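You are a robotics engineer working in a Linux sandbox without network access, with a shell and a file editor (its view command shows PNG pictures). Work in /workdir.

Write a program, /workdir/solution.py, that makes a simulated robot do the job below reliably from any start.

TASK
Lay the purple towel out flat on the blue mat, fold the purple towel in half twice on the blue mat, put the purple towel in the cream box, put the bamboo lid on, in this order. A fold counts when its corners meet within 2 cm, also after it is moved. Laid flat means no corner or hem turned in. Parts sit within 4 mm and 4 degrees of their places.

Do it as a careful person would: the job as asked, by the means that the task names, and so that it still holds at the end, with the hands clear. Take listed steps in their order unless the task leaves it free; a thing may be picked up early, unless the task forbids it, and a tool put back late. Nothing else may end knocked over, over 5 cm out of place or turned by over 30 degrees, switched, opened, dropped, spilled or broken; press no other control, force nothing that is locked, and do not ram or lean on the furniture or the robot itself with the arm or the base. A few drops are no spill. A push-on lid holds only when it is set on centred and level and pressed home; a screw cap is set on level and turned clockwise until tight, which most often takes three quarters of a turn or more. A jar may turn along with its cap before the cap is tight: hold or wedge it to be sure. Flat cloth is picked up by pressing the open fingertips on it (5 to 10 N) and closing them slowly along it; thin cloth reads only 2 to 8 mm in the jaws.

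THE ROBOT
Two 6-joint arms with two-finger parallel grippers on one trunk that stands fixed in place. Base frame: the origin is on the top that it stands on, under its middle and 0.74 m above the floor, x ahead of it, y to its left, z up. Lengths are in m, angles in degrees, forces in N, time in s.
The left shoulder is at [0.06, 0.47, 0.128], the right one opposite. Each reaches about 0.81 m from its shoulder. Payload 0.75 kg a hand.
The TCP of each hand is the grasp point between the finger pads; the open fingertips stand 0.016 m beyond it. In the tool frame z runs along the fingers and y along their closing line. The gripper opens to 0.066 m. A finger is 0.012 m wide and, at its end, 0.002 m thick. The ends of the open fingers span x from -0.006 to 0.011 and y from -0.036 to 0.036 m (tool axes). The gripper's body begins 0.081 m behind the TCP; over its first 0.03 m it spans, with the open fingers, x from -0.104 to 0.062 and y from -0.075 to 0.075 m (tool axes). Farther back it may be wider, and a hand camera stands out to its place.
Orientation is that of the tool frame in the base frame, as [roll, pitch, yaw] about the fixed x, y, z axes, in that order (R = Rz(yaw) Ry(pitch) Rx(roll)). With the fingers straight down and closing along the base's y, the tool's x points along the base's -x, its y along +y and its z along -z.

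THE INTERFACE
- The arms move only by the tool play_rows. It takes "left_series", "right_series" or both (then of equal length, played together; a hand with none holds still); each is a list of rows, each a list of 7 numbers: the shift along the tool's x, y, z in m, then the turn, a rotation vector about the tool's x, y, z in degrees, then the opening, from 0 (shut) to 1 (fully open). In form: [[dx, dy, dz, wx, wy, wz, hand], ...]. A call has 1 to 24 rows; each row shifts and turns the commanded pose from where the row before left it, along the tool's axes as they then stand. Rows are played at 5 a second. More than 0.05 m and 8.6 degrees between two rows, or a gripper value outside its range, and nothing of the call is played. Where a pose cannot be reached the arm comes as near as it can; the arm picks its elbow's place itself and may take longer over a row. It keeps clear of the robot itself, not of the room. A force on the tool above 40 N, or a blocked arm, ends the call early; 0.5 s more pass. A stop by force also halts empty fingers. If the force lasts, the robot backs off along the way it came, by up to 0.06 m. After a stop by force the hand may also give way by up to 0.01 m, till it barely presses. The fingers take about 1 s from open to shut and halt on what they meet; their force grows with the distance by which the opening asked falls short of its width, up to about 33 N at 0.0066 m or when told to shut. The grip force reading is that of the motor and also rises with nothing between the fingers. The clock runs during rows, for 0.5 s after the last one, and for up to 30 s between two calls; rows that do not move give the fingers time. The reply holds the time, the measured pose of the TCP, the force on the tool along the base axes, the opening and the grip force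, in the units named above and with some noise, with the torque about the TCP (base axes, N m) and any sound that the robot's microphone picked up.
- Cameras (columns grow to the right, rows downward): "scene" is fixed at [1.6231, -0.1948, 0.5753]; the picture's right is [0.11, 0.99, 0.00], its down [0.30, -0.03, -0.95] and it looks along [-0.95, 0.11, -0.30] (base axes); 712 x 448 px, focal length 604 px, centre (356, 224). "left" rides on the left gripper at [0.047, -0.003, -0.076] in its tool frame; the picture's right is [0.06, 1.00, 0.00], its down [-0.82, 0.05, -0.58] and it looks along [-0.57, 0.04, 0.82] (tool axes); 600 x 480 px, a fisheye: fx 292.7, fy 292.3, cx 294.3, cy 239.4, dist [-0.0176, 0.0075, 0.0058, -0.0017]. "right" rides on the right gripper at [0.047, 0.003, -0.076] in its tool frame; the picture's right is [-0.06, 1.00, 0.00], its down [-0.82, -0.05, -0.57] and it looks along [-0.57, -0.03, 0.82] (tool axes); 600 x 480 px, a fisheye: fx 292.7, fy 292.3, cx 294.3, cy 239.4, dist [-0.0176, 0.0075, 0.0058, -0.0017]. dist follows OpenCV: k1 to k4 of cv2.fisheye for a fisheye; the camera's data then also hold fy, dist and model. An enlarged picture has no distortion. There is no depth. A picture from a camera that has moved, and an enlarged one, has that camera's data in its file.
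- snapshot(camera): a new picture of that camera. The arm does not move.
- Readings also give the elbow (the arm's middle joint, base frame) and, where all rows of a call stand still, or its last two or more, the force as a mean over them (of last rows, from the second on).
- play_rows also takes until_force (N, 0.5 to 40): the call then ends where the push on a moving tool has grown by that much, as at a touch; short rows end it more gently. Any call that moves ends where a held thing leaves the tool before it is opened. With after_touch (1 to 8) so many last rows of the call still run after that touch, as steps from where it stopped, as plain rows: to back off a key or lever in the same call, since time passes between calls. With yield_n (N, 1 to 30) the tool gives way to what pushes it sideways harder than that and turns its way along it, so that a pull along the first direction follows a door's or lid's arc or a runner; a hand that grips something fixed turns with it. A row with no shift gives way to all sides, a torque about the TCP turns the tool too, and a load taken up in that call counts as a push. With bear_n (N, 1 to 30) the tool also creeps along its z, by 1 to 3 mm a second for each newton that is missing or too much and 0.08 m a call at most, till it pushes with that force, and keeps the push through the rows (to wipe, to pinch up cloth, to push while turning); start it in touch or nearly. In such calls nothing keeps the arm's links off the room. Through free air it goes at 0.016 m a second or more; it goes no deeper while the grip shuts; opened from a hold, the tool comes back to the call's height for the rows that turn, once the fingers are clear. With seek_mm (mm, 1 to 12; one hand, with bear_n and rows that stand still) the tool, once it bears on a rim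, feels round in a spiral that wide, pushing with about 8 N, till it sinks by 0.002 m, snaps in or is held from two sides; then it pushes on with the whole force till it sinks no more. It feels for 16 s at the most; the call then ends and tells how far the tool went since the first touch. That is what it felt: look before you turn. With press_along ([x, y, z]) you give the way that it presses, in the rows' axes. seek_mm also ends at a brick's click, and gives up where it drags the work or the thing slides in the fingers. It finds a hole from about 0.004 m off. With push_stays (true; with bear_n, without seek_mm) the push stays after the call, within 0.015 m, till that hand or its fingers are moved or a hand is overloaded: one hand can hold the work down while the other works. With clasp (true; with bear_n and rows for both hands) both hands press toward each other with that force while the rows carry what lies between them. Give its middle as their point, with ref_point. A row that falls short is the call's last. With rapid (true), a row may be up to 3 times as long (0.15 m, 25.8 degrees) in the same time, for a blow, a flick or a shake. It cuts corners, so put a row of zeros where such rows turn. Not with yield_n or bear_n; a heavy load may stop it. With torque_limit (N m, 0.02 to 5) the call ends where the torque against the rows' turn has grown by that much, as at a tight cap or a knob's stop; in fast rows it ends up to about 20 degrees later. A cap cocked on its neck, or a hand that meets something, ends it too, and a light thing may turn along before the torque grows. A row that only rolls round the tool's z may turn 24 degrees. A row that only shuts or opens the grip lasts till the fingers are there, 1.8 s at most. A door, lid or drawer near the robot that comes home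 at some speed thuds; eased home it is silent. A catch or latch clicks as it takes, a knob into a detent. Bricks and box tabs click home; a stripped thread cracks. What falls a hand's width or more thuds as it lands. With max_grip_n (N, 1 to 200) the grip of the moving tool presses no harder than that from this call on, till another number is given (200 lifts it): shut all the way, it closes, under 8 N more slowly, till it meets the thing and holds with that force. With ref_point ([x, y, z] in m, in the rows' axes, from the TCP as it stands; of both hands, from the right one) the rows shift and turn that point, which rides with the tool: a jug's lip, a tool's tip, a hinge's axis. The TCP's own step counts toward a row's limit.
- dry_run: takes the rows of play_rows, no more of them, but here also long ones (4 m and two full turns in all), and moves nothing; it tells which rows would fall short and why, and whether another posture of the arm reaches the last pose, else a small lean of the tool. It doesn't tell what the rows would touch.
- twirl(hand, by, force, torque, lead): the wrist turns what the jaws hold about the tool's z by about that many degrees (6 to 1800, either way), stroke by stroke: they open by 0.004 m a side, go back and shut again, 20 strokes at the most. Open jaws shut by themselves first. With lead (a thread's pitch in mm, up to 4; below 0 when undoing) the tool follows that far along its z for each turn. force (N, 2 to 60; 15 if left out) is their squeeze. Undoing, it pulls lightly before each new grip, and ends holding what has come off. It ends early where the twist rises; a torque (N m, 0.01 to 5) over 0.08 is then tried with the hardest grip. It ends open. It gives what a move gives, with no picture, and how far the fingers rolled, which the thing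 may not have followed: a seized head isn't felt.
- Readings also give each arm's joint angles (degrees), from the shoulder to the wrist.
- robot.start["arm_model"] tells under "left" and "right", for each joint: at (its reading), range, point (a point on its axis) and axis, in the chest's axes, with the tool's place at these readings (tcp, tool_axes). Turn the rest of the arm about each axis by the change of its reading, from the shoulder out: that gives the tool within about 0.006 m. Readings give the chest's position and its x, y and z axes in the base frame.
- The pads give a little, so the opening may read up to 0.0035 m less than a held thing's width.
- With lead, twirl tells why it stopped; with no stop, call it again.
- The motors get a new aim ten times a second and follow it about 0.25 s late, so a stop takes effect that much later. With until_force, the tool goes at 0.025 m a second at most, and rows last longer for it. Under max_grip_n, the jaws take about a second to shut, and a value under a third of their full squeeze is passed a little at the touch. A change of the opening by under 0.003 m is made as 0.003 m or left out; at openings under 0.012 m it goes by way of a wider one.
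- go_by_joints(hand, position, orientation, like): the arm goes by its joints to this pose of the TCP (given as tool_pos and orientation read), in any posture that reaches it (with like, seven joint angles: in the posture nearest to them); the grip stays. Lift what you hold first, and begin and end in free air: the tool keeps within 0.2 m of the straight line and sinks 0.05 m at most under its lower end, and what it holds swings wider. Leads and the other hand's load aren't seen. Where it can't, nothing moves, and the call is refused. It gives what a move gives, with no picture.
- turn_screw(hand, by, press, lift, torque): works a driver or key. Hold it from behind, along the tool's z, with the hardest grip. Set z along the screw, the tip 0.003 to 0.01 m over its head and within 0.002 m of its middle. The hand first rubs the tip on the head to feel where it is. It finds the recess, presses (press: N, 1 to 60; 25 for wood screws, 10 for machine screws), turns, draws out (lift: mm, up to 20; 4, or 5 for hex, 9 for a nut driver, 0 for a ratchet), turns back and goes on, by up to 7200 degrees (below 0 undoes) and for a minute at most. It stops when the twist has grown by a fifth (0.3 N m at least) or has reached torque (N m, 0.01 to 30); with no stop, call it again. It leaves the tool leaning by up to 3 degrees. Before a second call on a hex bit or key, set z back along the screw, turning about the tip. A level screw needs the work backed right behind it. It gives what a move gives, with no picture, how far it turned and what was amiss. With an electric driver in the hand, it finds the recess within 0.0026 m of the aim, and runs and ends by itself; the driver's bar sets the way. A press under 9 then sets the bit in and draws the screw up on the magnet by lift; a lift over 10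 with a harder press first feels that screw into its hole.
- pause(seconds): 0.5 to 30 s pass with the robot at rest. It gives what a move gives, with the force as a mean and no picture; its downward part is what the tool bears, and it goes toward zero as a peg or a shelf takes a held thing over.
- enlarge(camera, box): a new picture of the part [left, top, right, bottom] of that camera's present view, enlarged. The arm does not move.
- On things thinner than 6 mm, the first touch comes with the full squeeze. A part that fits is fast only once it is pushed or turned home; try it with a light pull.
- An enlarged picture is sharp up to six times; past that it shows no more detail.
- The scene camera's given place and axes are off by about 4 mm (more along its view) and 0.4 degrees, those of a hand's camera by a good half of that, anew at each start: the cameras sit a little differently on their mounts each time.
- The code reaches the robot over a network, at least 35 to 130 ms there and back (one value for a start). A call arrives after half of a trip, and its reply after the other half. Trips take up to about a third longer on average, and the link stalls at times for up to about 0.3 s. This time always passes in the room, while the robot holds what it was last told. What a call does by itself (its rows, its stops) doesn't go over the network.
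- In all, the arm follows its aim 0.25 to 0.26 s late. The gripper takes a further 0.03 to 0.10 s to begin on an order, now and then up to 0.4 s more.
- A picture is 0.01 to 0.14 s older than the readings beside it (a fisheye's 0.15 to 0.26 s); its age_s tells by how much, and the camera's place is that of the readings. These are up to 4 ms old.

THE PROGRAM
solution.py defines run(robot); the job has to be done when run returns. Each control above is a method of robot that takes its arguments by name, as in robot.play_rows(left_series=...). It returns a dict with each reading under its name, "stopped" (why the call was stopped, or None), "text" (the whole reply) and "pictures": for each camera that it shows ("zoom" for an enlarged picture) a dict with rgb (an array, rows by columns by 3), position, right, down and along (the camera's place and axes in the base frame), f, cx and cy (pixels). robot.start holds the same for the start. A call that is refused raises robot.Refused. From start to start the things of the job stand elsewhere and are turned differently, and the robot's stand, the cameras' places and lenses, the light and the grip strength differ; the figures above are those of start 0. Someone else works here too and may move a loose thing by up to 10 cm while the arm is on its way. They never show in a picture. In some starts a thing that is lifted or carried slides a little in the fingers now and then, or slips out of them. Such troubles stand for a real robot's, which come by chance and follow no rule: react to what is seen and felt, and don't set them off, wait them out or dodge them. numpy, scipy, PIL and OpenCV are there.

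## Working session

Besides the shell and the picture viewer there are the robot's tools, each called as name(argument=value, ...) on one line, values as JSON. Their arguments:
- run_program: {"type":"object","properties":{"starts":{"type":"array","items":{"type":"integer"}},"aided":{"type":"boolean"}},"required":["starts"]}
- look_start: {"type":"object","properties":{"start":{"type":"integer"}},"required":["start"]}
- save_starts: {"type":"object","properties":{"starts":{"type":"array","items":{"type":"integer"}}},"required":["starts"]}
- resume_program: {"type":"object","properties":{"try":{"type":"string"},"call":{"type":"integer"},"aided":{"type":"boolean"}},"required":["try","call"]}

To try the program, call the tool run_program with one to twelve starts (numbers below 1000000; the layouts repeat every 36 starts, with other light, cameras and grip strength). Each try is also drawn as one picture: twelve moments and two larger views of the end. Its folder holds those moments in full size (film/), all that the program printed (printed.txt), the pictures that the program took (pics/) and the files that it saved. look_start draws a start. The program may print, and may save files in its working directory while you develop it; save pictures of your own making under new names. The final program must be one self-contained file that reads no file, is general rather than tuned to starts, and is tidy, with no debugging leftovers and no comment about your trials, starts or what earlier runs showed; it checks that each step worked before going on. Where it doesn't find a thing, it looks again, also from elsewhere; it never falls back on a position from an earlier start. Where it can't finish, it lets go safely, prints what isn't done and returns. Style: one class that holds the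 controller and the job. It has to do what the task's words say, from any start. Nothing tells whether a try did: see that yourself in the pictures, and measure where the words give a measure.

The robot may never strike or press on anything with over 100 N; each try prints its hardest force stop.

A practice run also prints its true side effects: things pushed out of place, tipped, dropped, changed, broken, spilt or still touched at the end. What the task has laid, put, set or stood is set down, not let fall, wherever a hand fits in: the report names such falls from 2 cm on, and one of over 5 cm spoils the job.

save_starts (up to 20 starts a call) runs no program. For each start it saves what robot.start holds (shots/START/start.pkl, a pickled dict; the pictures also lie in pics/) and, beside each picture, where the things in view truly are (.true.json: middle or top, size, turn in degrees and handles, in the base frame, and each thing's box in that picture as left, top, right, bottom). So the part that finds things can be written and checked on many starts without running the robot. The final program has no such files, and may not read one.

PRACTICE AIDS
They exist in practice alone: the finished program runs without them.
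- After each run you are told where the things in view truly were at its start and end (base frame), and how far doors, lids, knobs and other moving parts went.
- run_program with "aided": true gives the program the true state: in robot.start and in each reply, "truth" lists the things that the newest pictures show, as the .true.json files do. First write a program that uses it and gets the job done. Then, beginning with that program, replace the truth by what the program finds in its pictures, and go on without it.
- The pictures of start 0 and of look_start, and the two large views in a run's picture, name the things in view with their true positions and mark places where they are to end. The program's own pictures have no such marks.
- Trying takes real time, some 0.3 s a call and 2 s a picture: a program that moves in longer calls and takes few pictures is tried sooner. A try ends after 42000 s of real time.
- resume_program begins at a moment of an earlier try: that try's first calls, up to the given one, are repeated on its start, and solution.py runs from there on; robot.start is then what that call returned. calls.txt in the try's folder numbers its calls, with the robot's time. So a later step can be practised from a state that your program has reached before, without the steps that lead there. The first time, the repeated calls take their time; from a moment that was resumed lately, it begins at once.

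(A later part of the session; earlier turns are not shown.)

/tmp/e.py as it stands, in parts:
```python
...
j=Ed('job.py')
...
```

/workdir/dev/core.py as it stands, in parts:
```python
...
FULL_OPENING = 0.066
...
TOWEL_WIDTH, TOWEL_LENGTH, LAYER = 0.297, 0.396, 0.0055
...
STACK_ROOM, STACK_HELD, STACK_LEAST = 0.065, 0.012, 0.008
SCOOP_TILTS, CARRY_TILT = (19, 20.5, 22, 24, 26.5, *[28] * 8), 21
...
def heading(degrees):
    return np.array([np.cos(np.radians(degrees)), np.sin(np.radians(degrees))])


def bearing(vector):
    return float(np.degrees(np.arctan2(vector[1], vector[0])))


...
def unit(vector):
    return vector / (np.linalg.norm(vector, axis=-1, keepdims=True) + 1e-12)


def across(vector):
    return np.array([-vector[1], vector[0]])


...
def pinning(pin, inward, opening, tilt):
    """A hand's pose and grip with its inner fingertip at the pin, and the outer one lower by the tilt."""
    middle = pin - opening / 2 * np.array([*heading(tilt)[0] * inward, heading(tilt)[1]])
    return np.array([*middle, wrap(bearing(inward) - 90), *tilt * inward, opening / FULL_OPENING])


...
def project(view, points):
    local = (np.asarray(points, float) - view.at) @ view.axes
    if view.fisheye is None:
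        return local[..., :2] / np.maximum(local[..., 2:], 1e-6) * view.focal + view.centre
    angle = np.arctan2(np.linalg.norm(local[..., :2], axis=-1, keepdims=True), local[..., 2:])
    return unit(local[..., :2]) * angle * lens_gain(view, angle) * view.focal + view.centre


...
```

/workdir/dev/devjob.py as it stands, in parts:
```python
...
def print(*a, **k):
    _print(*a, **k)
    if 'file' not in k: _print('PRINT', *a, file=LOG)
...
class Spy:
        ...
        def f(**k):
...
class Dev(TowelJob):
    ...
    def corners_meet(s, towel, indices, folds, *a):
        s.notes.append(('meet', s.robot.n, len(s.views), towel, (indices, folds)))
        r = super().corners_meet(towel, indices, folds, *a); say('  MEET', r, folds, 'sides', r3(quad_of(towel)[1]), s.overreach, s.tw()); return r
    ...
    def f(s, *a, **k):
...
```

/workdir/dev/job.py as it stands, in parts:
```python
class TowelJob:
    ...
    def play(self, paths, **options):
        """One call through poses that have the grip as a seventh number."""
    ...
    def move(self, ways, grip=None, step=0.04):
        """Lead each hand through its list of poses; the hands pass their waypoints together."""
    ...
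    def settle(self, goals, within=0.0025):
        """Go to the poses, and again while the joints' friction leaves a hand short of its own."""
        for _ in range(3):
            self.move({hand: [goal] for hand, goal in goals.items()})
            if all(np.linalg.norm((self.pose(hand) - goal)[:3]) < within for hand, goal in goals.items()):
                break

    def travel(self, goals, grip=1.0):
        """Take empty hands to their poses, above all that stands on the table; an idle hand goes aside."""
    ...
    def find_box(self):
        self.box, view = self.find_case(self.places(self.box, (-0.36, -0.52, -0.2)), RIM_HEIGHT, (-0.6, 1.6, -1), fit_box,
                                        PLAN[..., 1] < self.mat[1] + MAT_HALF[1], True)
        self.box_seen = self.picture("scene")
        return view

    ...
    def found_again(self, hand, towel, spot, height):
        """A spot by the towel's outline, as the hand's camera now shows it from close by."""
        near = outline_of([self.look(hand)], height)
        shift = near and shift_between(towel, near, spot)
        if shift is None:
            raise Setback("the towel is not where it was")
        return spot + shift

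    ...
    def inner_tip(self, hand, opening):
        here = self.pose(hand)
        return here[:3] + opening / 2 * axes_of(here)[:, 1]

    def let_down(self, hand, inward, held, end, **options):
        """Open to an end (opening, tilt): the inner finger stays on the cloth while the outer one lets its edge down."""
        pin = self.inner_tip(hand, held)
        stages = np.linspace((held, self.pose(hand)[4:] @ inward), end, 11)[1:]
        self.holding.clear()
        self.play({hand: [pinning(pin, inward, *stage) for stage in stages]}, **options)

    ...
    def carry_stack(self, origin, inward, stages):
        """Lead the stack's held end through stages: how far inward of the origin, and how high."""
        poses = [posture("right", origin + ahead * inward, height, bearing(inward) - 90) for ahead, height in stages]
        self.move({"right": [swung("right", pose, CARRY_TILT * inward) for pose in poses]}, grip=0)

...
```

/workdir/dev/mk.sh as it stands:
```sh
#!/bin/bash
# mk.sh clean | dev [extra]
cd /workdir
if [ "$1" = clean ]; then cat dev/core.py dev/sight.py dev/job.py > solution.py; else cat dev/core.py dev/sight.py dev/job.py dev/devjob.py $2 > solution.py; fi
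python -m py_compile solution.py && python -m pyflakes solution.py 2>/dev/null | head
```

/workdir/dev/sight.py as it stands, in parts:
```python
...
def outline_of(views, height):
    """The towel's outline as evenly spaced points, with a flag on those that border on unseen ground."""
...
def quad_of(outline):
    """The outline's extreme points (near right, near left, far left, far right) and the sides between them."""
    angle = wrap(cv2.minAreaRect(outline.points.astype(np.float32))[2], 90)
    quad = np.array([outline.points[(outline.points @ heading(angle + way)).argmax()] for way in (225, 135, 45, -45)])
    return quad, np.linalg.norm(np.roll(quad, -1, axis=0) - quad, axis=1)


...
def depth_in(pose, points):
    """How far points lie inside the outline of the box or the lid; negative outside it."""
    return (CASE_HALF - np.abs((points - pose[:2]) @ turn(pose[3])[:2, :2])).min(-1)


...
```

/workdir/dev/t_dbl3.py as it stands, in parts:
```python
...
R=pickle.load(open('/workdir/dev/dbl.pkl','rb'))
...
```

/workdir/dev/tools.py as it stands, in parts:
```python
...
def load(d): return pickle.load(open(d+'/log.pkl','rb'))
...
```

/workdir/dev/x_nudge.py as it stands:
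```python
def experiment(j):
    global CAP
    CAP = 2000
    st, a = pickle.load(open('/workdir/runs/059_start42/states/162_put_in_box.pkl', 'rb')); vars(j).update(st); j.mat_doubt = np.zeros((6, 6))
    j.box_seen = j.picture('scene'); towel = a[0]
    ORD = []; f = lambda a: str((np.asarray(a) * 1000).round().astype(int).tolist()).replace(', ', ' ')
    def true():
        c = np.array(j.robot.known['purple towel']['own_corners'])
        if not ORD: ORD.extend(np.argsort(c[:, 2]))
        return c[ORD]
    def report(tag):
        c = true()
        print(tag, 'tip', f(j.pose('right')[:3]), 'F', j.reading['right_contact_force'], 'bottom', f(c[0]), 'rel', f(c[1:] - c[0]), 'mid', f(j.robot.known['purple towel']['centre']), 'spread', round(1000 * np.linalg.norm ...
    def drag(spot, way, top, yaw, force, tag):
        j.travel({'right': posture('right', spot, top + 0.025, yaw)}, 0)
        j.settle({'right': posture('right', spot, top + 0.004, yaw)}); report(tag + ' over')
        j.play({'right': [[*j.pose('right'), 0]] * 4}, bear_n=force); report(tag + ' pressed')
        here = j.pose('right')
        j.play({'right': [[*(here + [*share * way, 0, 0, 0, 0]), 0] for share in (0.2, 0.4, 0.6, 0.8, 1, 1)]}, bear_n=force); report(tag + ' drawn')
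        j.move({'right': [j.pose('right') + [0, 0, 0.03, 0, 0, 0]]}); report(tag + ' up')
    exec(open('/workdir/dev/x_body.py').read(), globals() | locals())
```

```bash
cd /workdir/dev; cat > x_body.py <<'EOF'
import json
k = int(open('/workdir/dev/k.txt').read()); open('/workdir/dev/k.txt', 'w').write(str(k + 1))
P = json.load(open('/workdir/dev/variants.json')); print('VARIANT', P['list'][k]); P = P['base'] | P['list'][k]
Z = []
def rep(tag, way):
    c = true(); R = np.array([[way[0], way[1], 0], [-way[1], way[0], 0], [0, 0, 1]]); t = j.robot.known['purple towel']
    print(tag, f"o{j.reading['right_opening']*1000:.1f}", 'tip', f(j.pose('right')[:3]), 'bottom-tip', f((c[0] - j.pose('right')[:3]) @ R.T), 'rel(in,side,z)', f((c[1:] - c[0]) @ R.T), 'mid', f(t['centre']), 'top', t['top_z'], 'spread', round(1000 * np.linalg.norm(c[:, None, :2] - c[:, :2], axis=-1).max()))
def zoom(tag, at, half=70):
    j.reading = j.robot.pause(seconds=0.5); j.just_moved = False
    q = project(j.box_seen, np.array(at)); box = [int(q[0] - half), int(q[1] - 0.75 * half), int(q[0] + half), int(q[1] + 0.75 * half)]
    Z.append((tag, j.robot.enlarge(camera='scene', box=box)['pictures']['zoom']['rgb'])); pickle.dump(Z, open('zoom.pkl', 'wb'))
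def scoop(edge, inward, bite):
    def pose(height): return pinning(np.array([*edge + bite * inward, height]), inward, FULL_OPENING, SCOOP_TILTS[0])[:6]
    j.travel({"right": pose(0.08)})
    edge = j.found_again("right", towel, edge, 0.018)
    j.settle({"right": pose(0.036)}, 0.003)
    j.move({"right": [pose(4 * LAYER)]})
    j.play({"right": [[*j.pose("right"), 1.0]] * 4}, bear_n=6); rep('pressed', long)
    pin = j.inner_tip("right", FULL_OPENING)
    rows = [pinning(pin, inward, *stage) for stage in zip(np.linspace(FULL_OPENING, STACK_HELD, 13), SCOOP_TILTS)][1:]
    j.play({"right": [*rows, [*rows[-1][:6], 0]]}, bear_n=6)
    j.holding.add("right")

near_right, near_left, far_left, far_right = quad_of(towel)[0]
long = unit(near_left + far_left - near_right - far_right); edge = near_right + P['side'] * unit(far_right - near_right)
inward = heading(bearing(long) - P['diag'])
rep('start', long)
way0 = -heading(j.box[3]); way = heading(bearing(way0) - P['diag'] + P['rot']); middle = j.box[:2] + P['mid'] * across(way); home = edge + 0.1 * inward
scoop(edge, inward, P['bite']); rep('pinched', long); zoom('pinched', [*edge, 0.03], 80)
j.carry_stack(home, inward, [(-0.048, 0.055), (-0.02, 0.1), (0.05, 0.2), (0.05, 0.3)]); rep('hanging', long); zoom('hanging', [*home, 0.2], 130)
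LAY = P['laying']
j.carry_stack(middle, way, LAY[:2]); rep('over', way0); zoom('over', [*middle, 0.1], 130)
j.carry_stack(middle, way, LAY[2:4]); rep('half', way0); zoom('half', [*middle, 0.06], 110)
j.carry_stack(middle, way, LAY[4:]); rep('laid', way0); zoom('laid', [*middle, 0.04], 90)
j.play({'right': [[*j.pose('right'), STACK_HELD / FULL_OPENING]] * 5}, bear_n=P['f']); rep('down', way0)
j.let_down('right', way, STACK_HELD, (P['o1'], P['t1']), bear_n=P['f']); rep('open', way0); zoom('open', [*middle, 0.04], 90)
pin = j.inner_tip('right', P['o1'])
j.move({'right': [pinning(pin + [*-out * way, rise], way, P['o1'], tilt) for out, rise, tilt in P['exit']]}); rep('up', way0)
v = j.find_box(); Z.append(('end', v.rgb)); pickle.dump(Z, open('zoom.pkl', 'wb')); rep('end', way0)
t2 = outline_of([v], 0.026); print('depth', depth_in(j.box, t2.points).min(), quad_of(t2)[1], j.corners_meet(t2, {'right': 3}, 2)); Z.append(('meet', j.views[-1]['rgb'])); pickle.dump(Z, open('zoom.pkl', 'wb'))
b = j.robot.known['cream box']; R = np.array([way0, across(way0)]); print('in box: mid', f(R @ (np.array(j.robot.known['purple towel']['centre'][:2]) - b['centre'][:2])), 'corner', f(R @ (true()[:, :2].mean(0) - b['centre'][:2])), 'box', b['centre'], 'quad', f((quad_of(t2)[0] - j.box[:2]) @ R.T))
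EOF
cat > variants.json <<'EOF'
{"base": {"side": 0.0, "diag": 37, "bite": 0.056, "mid": 0.0, "rot": 0, "f": 4, "t1": 7, "o1": 0.066, "exit": [[0, 0.003, 2], [0, 0.06, 2]],
 "laying": [[0.09, 0.3], [0.09, 0.235], [0.06, 0.19], [0.0, 0.13], [-0.05, 0.083], [-0.064, 0.06], [-0.053, 0.025]]}, "list": [{}, {}]}
EOF
echo 0 > k.txt; sed -i "s/^    j.box_seen = j.picture('scene'); towel = a\[0\]/    j.box_seen = j.picture('scene'); towel = a[0]/" x_nudge.py; ./mk.sh dev dev/x_nudge.py; cat t_z.py
```

```text
exec(open('/workdir/dev/tools.py').read())
sheet([label(cv2.resize(im,(480,360),interpolation=cv2.INTER_AREA),f'{n} {t}') for n in sys.argv[1:] for t,im in pickle.load(open(runs(n)[0]+'/zoom.pkl','rb'))],4)
```

resume_program(try="059_start42", call=162, aided=true)

```text
start 42: the program ran to its end; ended at 244 s after 35 calls; force stops 0; side effects: none; picture: runs/066_start42/film.png
truly, at the start (base frame, m): purple towel middle [0.332, 0.392, 0.022], its own corners [[0.313, 0.317, 0.003], [0.448, 0.384, 0.009], [0.253, 0.474, 0.003], [0.347, 0.303, 0.047]], 31% lying open; blue mat top [0.385, 0.055, 0.0], turned 90.0 degrees; cream box top [0.319, -0.274, 0.005], turned 109.0 degrees; cream box middle [0.319, -0.274, 0.028], turned 109.0 degrees; bamboo lid middle [0.366, -0.528, 0.017], turned 89.0 degrees
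truly, at the end (base frame, m): purple towel middle [0.316, -0.276, 0.019], its own corners [[0.404, -0.324, 0.008], [0.42, -0.33, 0.008], [0.412, -0.33, 0.026], [0.393, -0.318, 0.008]], 25% lying open; blue mat top [0.385, 0.055, 0.0], turned 90.0 degrees; cream box top [0.325, -0.287, 0.005], turned 107.0 degrees; cream box middle [0.325, -0.287, 0.028], turned 107.0 degrees; bamboo lid middle [0.366, -0.528, 0.017], turned 89.0 degrees
VARIANT {}
start o65.8 tip [237 -110 121] bottom-tip [22 24 -118] rel(in,side,z) [[-8 1 6] [-15 7 10] [-6 -2 21]] mid [283 0 12] top 0.032 spread 17
pressed o66.0 tip [225 -76 11] bottom-tip [-12 11 -8] rel(in,side,z) [[-7 0 3] [-13 5 3] [-6 -2 21]] mid [283 0 12] top 0.032 spread 14
pinched o8.8 tip [247 -51 9] bottom-tip [-3 4 2] rel(in,side,z) [[-3 -3 3] [-3 -2 2] [-10 9 33]] mid [285 2 12] top 0.044 spread 14
hanging o8.6 tip [312 32 278] bottom-tip [-6 2 1] rel(in,side,z) [[-4 -2 3] [-4 -2 2] [-18 11 29]] mid [318 38 197] top 0.308 spread 22
over o8.1 tip [244 -258 235] bottom-tip [-4 2 2] rel(in,side,z) [[-3 -4 3] [-4 -2 2] [-5 11 33]] mid [242 -253 151] top 0.27 spread 15
half o8.1 tip [321 -283 134] bottom-tip [-3 2 1] rel(in,side,z) [[-3 -4 3] [-4 -2 2] [-5 11 33]] mid [296 -272 59] top 0.168 spread 15
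laid o8.1 tip [376 -307 30] bottom-tip [-2 2 2] rel(in,side,z) [[-3 -4 3] [-4 -2 2] [-6 11 32]] mid [322 -279 21] top 0.064 spread 16
down o11.7 tip [375 -307 23] bottom-tip [-3 1 1] rel(in,side,z) [[-2 -4 3] [-4 -2 2] [-4 10 33]] mid [320 -278 20] top 0.057 spread 13
open o66.0 tip [394 -309 13] bottom-tip [5 -3 -3] rel(in,side,z) [[-5 6 3] [-15 12 4] [-4 13 27]] mid [315 -274 19] top 0.042 spread 19
up o65.8 tip [393 -315 64] bottom-tip [1 3 -56] rel(in,side,z) [[-9 9 0] [-22 20 0] [-14 17 18]] mid [316 -276 19] top 0.04 spread 30
end o65.8 tip [307 -291 312] bottom-tip [-74 52 -304] rel(in,side,z) [[-9 9 0] [-22 20 0] [-14 17 18]] mid [316 -276 19] top 0.04 spread 30
depth 0.006801899904554737 [0.1401 0.1813 0.1385 0.1691] True
in box: mid [5 -13] corner [-67 62] box [0.325, -0.287, 0.028] quad [[96 49] [89 -91] [-92 -74] [-72 63]]
```

```bash
cd /workdir/dev; python t_z.py 66
```

```text
(no output)
```

View /workdir/view/a.png

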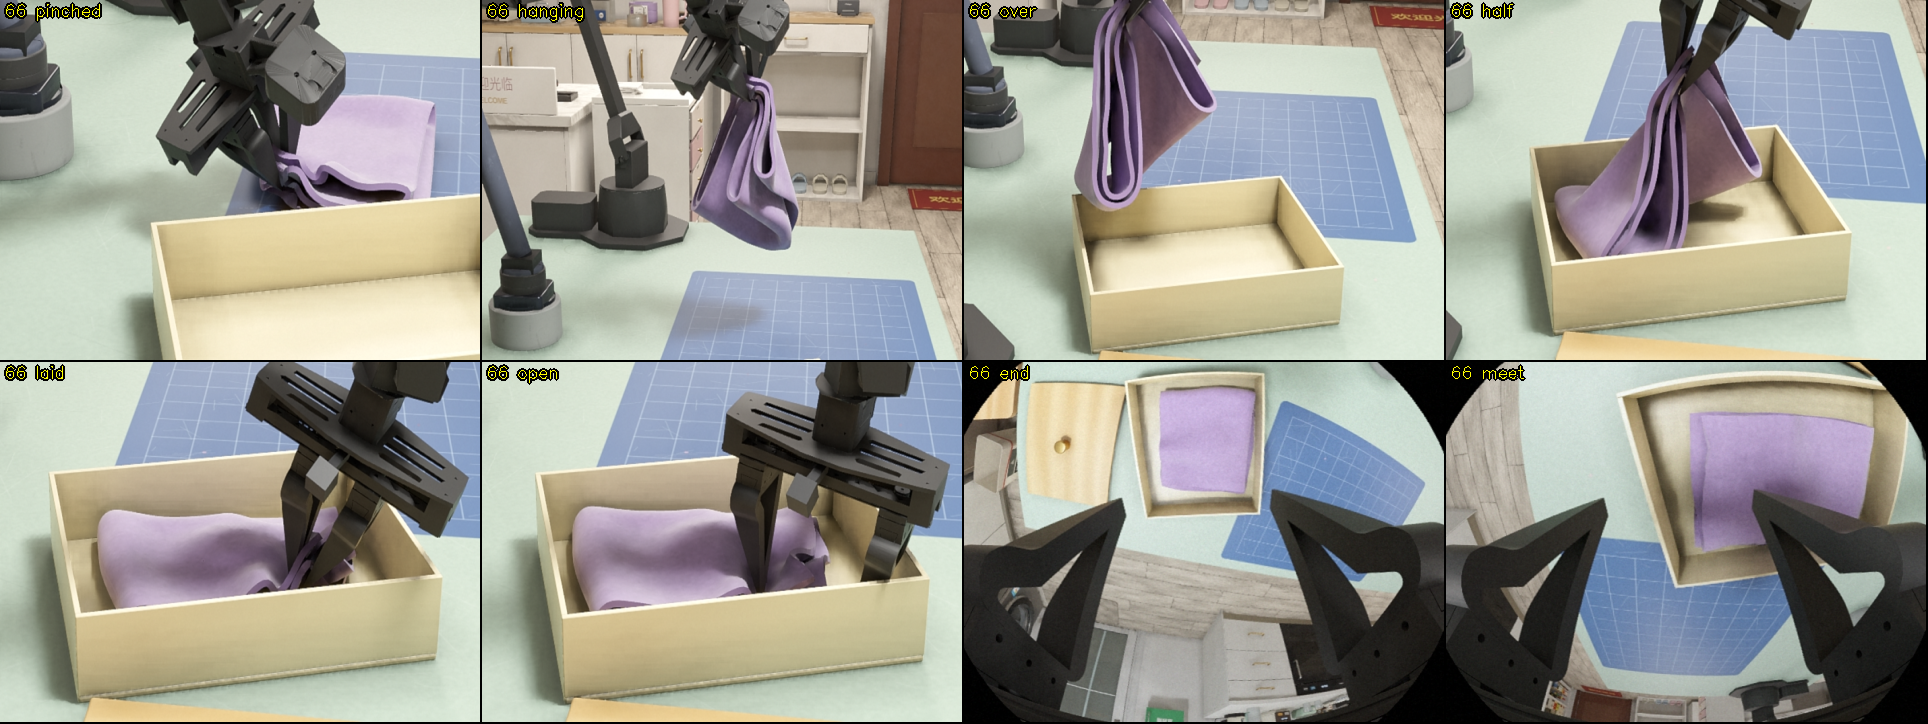

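```bash
cd /workdir; ls dev | head -100; wc -l dev/core.py dev/sight.py dev/job.py; cat dev/mk.sh
```

```text
awb.py
base.py
cam.py
colstat.py
core.py
core_v2.py
core_v5.py
core_v6.py
core_v7.py
core_v8.py
dbl.pkl
devjob.py
e1.py
e2.py
e3.py
e4.py
e5.py
e6.py
e_cal.py
ecommon.py
ed.py
fit0.py
g.pkl
job.py
job0.py
job_v1.py
job_v2.py
job_v3.py
job_v4.py
job_v5.py
job_v6.py
job_v7.py
job_v8.py
k.txt
m.pkl
mk.sh
moved.pkl
sight.py
sight_v2.py
sight_v5.py
sight_v6.py
sight_v7.py
sight_v8.py
sum.sh
t_a.py
t_box.py
t_box2.py
t_bx.py
t_cast.py
t_chk.py
t_cl.py
t_dbl.py
t_dbl2.py
t_dbl3.py
t_edge.py
t_ekf.py
t_ekf2.py
t_el.py
t_f2.py
t_f2b.py
t_f3.py
t_f4.py
t_fit.py
t_fold.py
t_gap.py
t_gap2.py
t_gap3.py
t_gap4.py
t_gap5.py
t_hang.py
t_in.py
t_j.py
t_lay.py
t_list.py
t_m.py
t_m2.py
t_m3.py
t_m4.py
t_mat.py
t_moved.py
t_moved2.py
t_moved3.py
t_out.py
t_out2.py
t_pb.py
t_rel.py
t_seq.py
t_st.py
t_tips.py
t_top.py
t_v.py
t_ways.py
t_z.py
tools.py
variants.json
x_body.py
x_body_closed.py
x_body_ridge.py
x_box.py
x_diag.py
  397 dev/core.py
  259 dev/sight.py
  727 dev/job.py
 1383 total
#!/bin/bash
# mk.sh clean | dev [extra]
cd /workdir
if [ "$1" = clean ]; then cat dev/core.py dev/sight.py dev/job.py > solution.py; else cat dev/core.py dev/sight.py dev/job.py dev/devjob.py $2 > solution.py; fi
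python -m py_compile solution.py && python -m pyflakes solution.py 2>/dev/null | head
```

```bash
cd /workdir; sed -n 1,420p dev/job.py
```

```text
class TowelJob:
    """Spreads the towel, folds it twice, puts it in the box and closes the box."""

    def __init__(self, robot):
        self.robot = robot
        self.reading = robot.start
        self.offsets = {hand: np.zeros(9) for hand in HANDS}
        self.doubt = {hand: np.diag(OFFSET_SPREAD**2) for hand in HANDS}
        self.mat_doubt = np.diag([0.025, 0.025, 0, 0, 0, 0])**2
        self.mounts = {hand: [] for hand in HANDS}
        self.cast = {}
        self.grip = {hand: 1.0 for hand in HANDS}
        self.holding = set()
        self.mat = self.box = self.box_seen = self.lid = self.load_at = None
        self.knob_offset = 0.0
        self.just_moved = False
        self.tried_tips = []
        self.doubled = self.layered = False
        self.laid_ways = []
        self.overreach = [0.0, 0.0]
        self.undone = ["lay the towel flat", "fold it once", "fold it twice", "put it in the box", "put the lid on"]

    def run(self):
        steps = list(self.undone)
        try:
            self.find_mat()
            self.pack_towel(steps)
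            self.close_box()
            self.undone = []
        except (Setback, self.robot.Refused) as problem:
            print(f"Stopped: {problem}.")
        self.recover()
        print("Not done: " + ", ".join(self.undone) + "." if self.undone else "The job is done.")

    # ------------------------------------------------------------ moving

    def pose(self, hand):
        """The hand's pose: its reading, corrected by the joints' offsets."""
        tcp, axes = read_pose(self.reading, hand)
        error = error_model(hand, tcp, axes) @ self.offsets[hand]
        axes = rotation(error[3:]) @ axes
        return pose_of(hand, tcp + error[:3] + TCP_TO_TIP * axes[:, 2], axes)

    def aim(self, hand, pose):
        axes = axes_of(pose)
        tcp = pose[:3] - TCP_TO_TIP * axes[:, 2]
        error = np.zeros(6)
        for _ in range(2):
            error = error_model(hand, tcp - error[:3], rotation(-error[3:]) @ axes) @ self.offsets[hand]
        return with_sag(hand, *eased(hand, tcp - error[:3], rotation(-error[3:]) @ axes))

    def play(self, paths, **options):
        """One call through poses that have the grip as a seventh number."""
        series, longest = {}, LONGEST_ROW * (3 if options.get("rapid") else 1)
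        for hand, path in paths.items():
            tcp, axes = with_sag(hand, *read_pose(self.reading, hand))
            rows = series[hand + "_series"] = []
            for pose in path:
                next_tcp, next_axes = self.aim(hand, pose)
                row = np.array([(next_tcp - tcp) @ axes, Rotation.from_matrix(axes.T @ next_axes).as_rotvec(degrees=True)])
                row *= (longest / np.maximum(np.linalg.norm(row, axis=1), longest))[:, None]
                rows.append([*row.ravel().tolist(), float(np.clip(pose[6], 0, 1))])
                tcp, axes = tcp + axes @ row[0], axes @ rotation(np.radians(row[1]))
            self.grip[hand] = rows[-1][6]
        self.reading, self.just_moved = self.robot.play_rows(**series, **options), True
        if "right" in self.holding:
            self.load_at = self.pose("right")
        stopped = self.reading["stopped"]
        if stopped and "left the tool" not in stopped:
            raise Setback(stopped)
        lost = {hand for hand in self.holding if self.reading[hand + "_opening"] < 0.0012}
        if lost:
            self.holding -= lost
            raise Setback("the load slipped out of the fingers")

    def plan(self, ways, grip, step):
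        last = {hand: np.append(self.pose(hand), self.grip[hand] if grip is None else grip) for hand in ways}
        paths = {hand: [] for hand in ways}
        for goals in zip(*ways.values()):
            goals = {hand: np.append(goal[:6], last[hand][6]) for hand, goal in zip(ways, goals)}
            changes = [goals[hand] - last[hand] for hand in ways]
            count = 1 + int(max(max(np.linalg.norm(change[:3]) / step,
                                    (abs(change[3]) + np.linalg.norm(change[4:6])) / 8) for change in changes))
            for hand in ways:
                paths[hand] += list(np.linspace(last[hand], goals[hand], count + 1)[1:])
            last = goals
        return {hand: np.array(path) for hand, path in paths.items()}

    def move(self, ways, grip=None, step=0.04):
        """Lead each hand through its list of poses; the hands pass their waypoints together."""
        failures = 0
        while len(next(iter(ways.values()))):
            paths = self.plan(ways, grip, step)
            self.play({hand: path[:24] for hand, path in paths.items()})
            gaps = np.max([np.linalg.norm((path[:24, :6] - self.pose(hand)) * np.repeat([1, 0.002], 3), axis=1)
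                           for hand, path in paths.items()], axis=0)
            arrived = gaps[-1] < 0.03 and not self.reading["stopped"]
            failures += not arrived
            if failures > 3:
                raise Setback("a hand does not get to its place")
            done = len(gaps) if arrived else min(gaps.argmin() + 1, len(gaps) - 1)
            ways = {hand: path[done:] for hand, path in paths.items()}

    def settle(self, goals, within=0.0025):
        """Go to the poses, and again while the joints' friction leaves a hand short of its own."""
        for _ in range(3):
            self.move({hand: [goal] for hand, goal in goals.items()})
            if all(np.linalg.norm((self.pose(hand) - goal)[:3]) < within for hand, goal in goals.items()):
                break

    def travel(self, goals, grip=1.0):
        """Take empty hands to their poses, above all that stands on the table; an idle hand goes aside."""
        ways = {}
        for hand in HANDS:
            if hand in goals or hand not in self.holding:
                now, goal = self.pose(hand), goals[hand] if hand in goals else posture(hand, *PARKING[hand])
                ends = [pose if pose[2] > CLEAR_HEIGHT else posture(hand, pose[:2], CLEAR_HEIGHT, pose[3]) for pose in (now, goal)]
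                if hand in goals or np.linalg.norm((now - goal)[:3]) > 0.03:
                    ways[hand] = [*ends, goal]
        for hand, other in (HANDS, HANDS[::-1]):
            if len(ways) == 2 and np.linalg.norm((self.pose(hand) - ways[other][-1])[:2]) < 0.22:
                self.move({hand: ways.pop(hand)}, grip)
        if ways:
            self.move(ways, grip)

    def release(self, hands, grip, retreat=(0.0, 0.0, 0.05)):
        self.holding -= set(hands)
        self.play({hand: [[*self.pose(hand), grip]] for hand in hands})
        self.move({hand: [self.pose(hand) + [*retreat, 0, 0, 0]] for hand in hands})

    def recover(self):
        """Set down what the hands still hold, open them and take them out of the way."""
        for step in (self.bend_elbows, self.set_down, lambda: self.travel({})):
            try:
                step()
            except (Setback, self.robot.Refused) as problem:
                print(f"While clearing the hands: {problem}.")
                self.holding.clear()

    def bend_elbows(self):
        """An arm that is nearly straight stalls on its own friction in straight moves, but not by its joints."""
        for hand in HANDS:
            if self.reading[hand + "_joint angles"][3] < 20:
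                tcp = read_pose(self.reading, hand)[0]
                goal = tcp + 0.07 * unit(SHOULDER[hand] - tcp) + [0, 0, 0.05]
                self.reading = self.robot.go_by_joints(hand=hand, position=goal.tolist(), orientation=self.reading[hand + "_orientation"])

    def set_down(self):
        if self.holding and self.lid is not None:
            self.put_lid_back()
        elif self.holding:
            ways = {}
            for hand in self.holding:
                now = self.pose(hand)
                y = np.clip(now[1], *self.mat[1] + ([0.16, 0.25] if hand == "left" else [-0.11, -0.08]))
                x = self.mat[0] + (0.07 if now[0] < self.mat[0] else -0.1)
                ways[hand] = [posture(hand, (now[0], y), max(now[2], 0.08), now[3]), posture(hand, (x, y), 0.03, now[3])]
            self.move(ways)
            self.release(list(ways), 0.7)

    # ------------------------------------------------------------ looking

    def picture(self, camera):
        """Pictures lag behind the readings, so the arms come to rest first."""
        if self.just_moved:
            self.reading, self.just_moved = self.robot.pause(seconds=0.5), False
        picture = self.robot.snapshot(camera=camera)["pictures"][camera]
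        if camera not in self.cast:
            self.cast[camera] = colour_cast(make_view(picture))
        return make_view(picture, self.cast[camera])

    def look(self, hand, by_mat=True):
        """A picture of the hand's camera. The mat's lines in it tell the camera's place and the joints' offsets."""
        view = self.picture(hand)
        tcp, axes = read_pose(self.reading, hand)
        if self.reading[hand + "_opening"] > 0.0655 and tcp[2] > 0.2:
            shift = mount_shift(view, tcp, axes)
            if shift is not None:
                self.mounts[hand].append(shift)
        if self.mounts[hand]:
            view.at = view.at + axes @ np.median(self.mounts[hand], axis=0)
        model, doubt = error_model(hand, tcp, axes), self.doubt[hand]
        error, variance = model @ self.offsets[hand], model @ doubt @ model.T + np.diag(PLAY_SPREAD**2) + self.mat_doubt
        fit = fit_to_mat(view, tcp, error, variance, self.mat) if by_mat else None
        view.exact = fit is not None
        if view.exact:
            gain = doubt @ model.T @ np.linalg.inv(variance)
            self.offsets[hand] = self.offsets[hand] + gain @ (fit[0] - error)
            self.doubt[hand] = doubt - gain @ (variance - fit[1]) @ gain.T
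            mat_error = self.mat_doubt @ np.linalg.solve(variance, fit[0] - error)
            self.mat[:2] -= mat_error[:2]
            error, self.mat_doubt = fit[0] - mat_error, np.zeros((6, 6))
        return move_view(view, tcp, error)

    def find_mat(self):
        """Find the mat with the scene camera, and tie both hands' readings to it."""
        for _ in range(3):
            view = self.picture("scene")
            plan = from_above(view, mat_mask(view).astype(np.float32) - table_mask(view), 0.0, 2)
            self.mat, score = match_rectangle(plan, MAT_HALF, (0.2, 0.4, -0.4), WORKTOP, 0.0)
            if score > 0.35:
                break
            self.travel({})
        else:
            raise Setback("the mat is not in sight")
        loose = list(HANDS)
        for offset, height in (((-0.08, 0.0), 0.29), ((-0.02, 0.02), 0.24), ((-0.12, -0.02), 0.2)):
            sides = {"left": (0, 0.16), "right": (0, -0.19)}
            self.travel({hand: posture(hand, self.mat[:2] + offset + sides[hand], height, 0) for hand in HANDS})
            for hand in list(loose):
                if self.look(hand).exact:
                    loose.remove(hand)
            if not loose:
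                return
        raise Setback("a hand's camera does not make out the mat")

    def towel_spots(self):
        """Places to look for the towel: where the scene camera shows it, then all along the table."""
        view = self.picture("scene")
        mask = morph(from_above(view, towel_mask(view, 0.3), 0.01) > 0.5, cv2.MORPH_CLOSE, 9) & WORKTOP
        count, labels, stats, _ = cv2.connectedComponentsWithStats(mask.astype(np.uint8))
        spots = [self.mat[:2] + [0, side] for side in (0.0, 0.3, -0.3)]
        if count > 1 and stats[1:, 4].max() * CELL**2 > 0.004:
            spots.insert(0, PLAN[labels == 1 + stats[1:, 4].argmax()].mean(0))
        return spots

    def hand_for(self, spot):
        return "left" if spot[1] > self.mat[1] - MAT_HALF[1] + 0.05 else "right"

    def survey(self, height):
        """The towel's outline and creases, seen from as many places as it takes."""
        for spot in self.towel_spots():
            aims, views = {self.hand_for(spot): spot - [0.04, 0]}, []
            if abs(spot[1] - self.mat[1]) < 0.15:
                aims = {"left": spot + [-0.06, 0.13], "right": spot + [-0.06, -0.13]}
            while len(views) < 5:
                self.travel({hand: posture(hand, np.maximum(aim, [0.2, -1]), 0, 0, standoff=0.32) for hand, aim in aims.items()})
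                views += [self.look(hand) for hand in aims]
                towel = outline_of(views, height)
                if towel is None or towel.unseen.sum() < 8:
                    break
                unseen = towel.points[towel.unseen]
                missing = unseen[cKDTree([view.at[:2] for view in views]).query(unseen)[0].argmax()]
                aims = {self.hand_for(missing): missing}
            if towel is not None:
                towel.creases = max((creases_of(view, height) for view in views), key=len)
                return towel
        raise Setback("the towel is not in sight")

    def find_case(self, places, height, weights, refine, where, by_mat):
        """The pose of the box or the lid, seen from straight above it by the right hand."""
        for place in places:
            for _ in range(3):
                spot = place[:2] - 0.02 * heading(place[2])
                self.travel({"right": posture("right", spot, 0.255 + height, place[2])})
                view = self.look("right", by_mat)
                plan = from_above(view, np.where(in_sight(view), warmth(view) - 0.1, 0), height, 2)
                found, score = match_rectangle(np.where(where[::2, ::2], plan, -0.14), CASE_HALF, weights, where & WORKTOP, place[2])
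                if score < 0.05:
                    break
                if np.linalg.norm(found[:2] - place[:2]) > 0.035:
                    found[2] = place[2] + np.clip(found[2] - place[2], -25, 25)
                elif abs(found[2] - place[2]) < 12:
                    pose, hits = refine(view, np.array([*found[:2], height, found[2], 0, 0]))
                    if np.sort(hits)[1] > 0.5:
                        return pose, view
                place = found
        raise Setback("the box or the lid is not in sight")

    def places(self, known, sides):
        """Where to look for a thing (x, y, yaw): where it was last seen, then at these distances from the mat."""
        return ([] if known is None else [known[[0, 1, 3]]]) + [np.array([0.33, self.mat[1] + side, 0]) for side in sides]

    def find_box(self):
        self.box, view = self.find_case(self.places(self.box, (-0.36, -0.52, -0.2)), RIM_HEIGHT, (-0.6, 1.6, -1), fit_box,
                                        PLAN[..., 1] < self.mat[1] + MAT_HALF[1], True)
        self.box_seen = self.picture("scene")
        return view

    def lid_on_box(self):
        return self.lid is not None and depth_in(self.box, self.load_at[:2]) > -0.02

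    def find_lid(self):
        if self.lid_on_box():
            places, height, where = self.places(self.load_at, (-0.36,)), RIM_HEIGHT + PLATE, depth_in(self.box, PLAN) > -0.15
        else:
            places, height, where = self.places(self.lid, (-0.58, -0.42, -0.2)), PLUG + PLATE, depth_in(self.box, PLAN) < 0
        return self.find_case(places, height, (0.6, 0.4, -1), fit_lid, where, False)[0]

    def box_moved(self):
        """Whether the box's foot, as the scene camera sees it, has changed since the box was found."""
        before, now = self.box_seen, self.picture("scene")
        toward = (PLAN - self.box[:2]) @ unit(now.at[:2] - self.box[:2])
        band = (np.abs(depth_in(self.box, PLAN)) < 0.035) & (toward > 0.02)
        if self.lid is not None:
            band &= depth_in(self.lid, PLAN) < -0.04
        for view in (before, now):
            band &= from_above(view, in_sight(view) & ~morph(towel_mask(view, 0.2), cv2.MORPH_DILATE, 7)) > 0.99
        was, stands = (from_above(view, np.clip(warmth(view), 0, 0.15))[band] for view in (before, now))
        return band.any() and np.mean(np.abs(stands - was) > 0.08) > 0.08

    # ------------------------------------------------------------ the towel

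    def pack_towel(self, steps):
        """Look at the towel, take the step that its state calls for, and so on until it lies in the box."""
        folds = -1
        for _ in range(50):
            try:
                if self.box is None or self.box_moved():
                    self.find_box()
                    self.make_room()
                towel = self.survey(LAYER * 2**min(folds + 1, 2))
                folds = self.progress(towel, folds)
                self.undone = steps[folds + 1:]
                (self.spread, self.fold_across, self.fold_along, self.put_in_box)[folds + 1](towel)
                if folds == 2:
                    self.undone = steps[-1:]
                    return
            except Setback as problem:
                print(f"Trying again: {problem}.")
                self.recover()
        raise Setback("the towel does not come to lie as it should")

    def progress(self, towel, folds):
        """The number of good folds that the towel now has, at most one more than before; -1 unless it is flat."""
        quad, _ = quad_of(towel)
        overhang = (np.abs(quad - self.mat[:2]) - MAT_HALF).max()
        if folds >= 1 and has_size(towel, FOLDED_TWICE, 0.016):
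            return 2 if self.corners_meet(towel, {"right": 0}, 2) else -1
        if folds >= 0 and has_size(towel, FOLDED_ONCE, 0.012) and overhang < 0.06:
            return 1 if self.corners_meet(towel, {"left": 1, "right": 0}, 1) else -1
        square = abs(bearing(quad[1] - quad[0]) - 90) < 8
        return 0 if lies_flat(towel) and overhang < 0.004 and square and quad[:, 0].min() > 0.17 else -1

    def corners_meet(self, towel, indices, folds, most=MOST_GAP):
        """Look at the layers from just outside the quad's loose corners (an index for each hand).

        A top layer that falls short shows its edge; one that reaches too far makes the folded towel longer."""
        quad, top = quad_of(towel)[0], LAYER * 2**folds
        sides = {hand: np.array(sorted(quad[[index - 1, index - 3]] - quad[index], key=np.linalg.norm))
                 for hand, index in indices.items()}
        self.travel({hand: posture(hand, quad[index] + [0.032, -0.015] @ unit(sides[hand]), 0.095 + top, bearing(sides[hand][0]))
                     for hand, index in indices.items()})
        for hand, index in indices.items():
            gap = corner_gap(self.look(hand), quad[index], unit(sides[hand]), top)
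            uneven = 2 * (np.linalg.norm(sides[hand][folds - 1]) - EVEN_FOLDS[folds - 1])
            if max(np.linalg.norm(gap), uneven) > most:
                self.overreach[folds - 1] += np.clip(gap[folds - 1] - uneven, -0.0025, 0.0025)
                return False
        return True

    def found_again(self, hand, towel, spot, height):
        """A spot by the towel's outline, as the hand's camera now shows it from close by."""
        near = outline_of([self.look(hand)], height)
        shift = near and shift_between(towel, near, spot)
        if shift is None:
            raise Setback("the towel is not where it was")
        return spot + shift

    def pinch(self, towel, spots, grip, layers=1, tilt=0.0):
        """Press the open fingertips on the cloth and close them. Spots: a hand's place and yaw."""
        def pose(hand, height):
            spot, yaw = spots[hand]
            return swung(hand, posture(hand, spot, height, level_yaw(hand, spot, yaw), True), across(heading(yaw)) * tilt)

        hands, top = list(spots), LAYER * layers
        self.travel({hand: pose(hand, 0.05 + top) for hand in hands}, grip)
        spots = {hand: (self.found_again(hand, towel, spot, top), yaw) for hand, (spot, yaw) in spots.items()}
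        self.settle({hand: pose(hand, 0.012 + top) for hand in hands}, 0.003)
        self.move({hand: [pose(hand, 0.003 + 0.5 * top)] for hand in hands})
        rows = [grip] * (2 + 2 * layers) + [0]
        self.play({hand: [[*self.pose(hand), row] for row in rows] for hand in hands}, bear_n=4 + layers)
        self.holding |= set(hands)
        self.move({hand: [pose(hand, 0.04 + top)] for hand in hands}, grip=0)

    def pinch_edge(self, towel, left, right, way):
        """Take a long edge by its two ends; way is 1 for the far edge and -1 for the near one."""
        along = unit(right - left)
        inward = -way * across(along)
        self.pinch(towel, {"left": (left + EDGE_INSET * along + EDGE_BITE * inward, bearing(along)),
                           "right": (right - EDGE_INSET * along + EDGE_BITE * inward, bearing(-along))}, EDGE_GRIP)

    def pair(self, way, y, gap, yaws=(-90, 90)):
        """Poses for both hands, a gap apart, along a list of (x, height)."""
        return {hand: [posture(hand, (x, y + side * gap / 2), height, yaw, height < 0.015) for x, height in way]
                for hand, side, yaw in zip(HANDS, (1, -1), yaws)}

    def towel_place(self):
        """Where the flat towel is to lie: the x of its near edge and the y of its middle."""
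        right = max(-0.07, left_wall(self.box)[:, 1].max() + BOX_GAP, self.mat[1] - MAT_HALF[1] + 0.025)
        return np.clip(0.2, self.mat[0] - 0.168, self.mat[0] - 0.14), min(right + TOWEL_LENGTH / 2, self.mat[1] + LEEWAY)

    def make_room(self):
        """Nudge the box aside if it stands where the flat towel has to lie."""
        wall = left_wall(self.box)
        excess = np.clip(wall[:, 1] + BOX_GAP - (self.towel_place()[1] - TOWEL_LENGTH / 2), 0, 0.04)
        if excess.max() > 0.01:
            spot, out = np.average(wall, axis=0, weights=excess + 0.4 * excess.sum()), across(heading(self.box[3]))
            start, end = (posture("right", spot + away * out, 0.035, self.box[3])
                          for away in (0.02, -(excess.mean() + excess.max()) / 2))
            self.travel({"right": start}, 0)
            self.move({"right": [end, start]}, step=0.008)
            self.travel({}, 0)
            self.find_box()

    def spread(self, towel):
        """Lay the towel down by its diagonal, which opens a long edge; then lay it out by its long edges in turn."""
        doubled, self.doubled = self.doubled, False
        edges = {-1: upper_edge(towel)} if doubled else {}
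        if towel.area > OPEN_AREA and len(self.laid_ways) < 5:
            first = -self.laid_ways[-1] if self.laid_ways else 1
            edges = {way: outer_edge(towel, way) for way in (first, -first)}
        way = next((way for way, edge in edges.items() if edge), None)
        if self.hand_for(towel.points.mean(0)) == "right" or self.layered and towel.area < OPEN_AREA:
            self.shake_out(towel)
        elif way:
            self.laid_ways.append(way)
            self.lay_out(towel, *edges[way], way)
```

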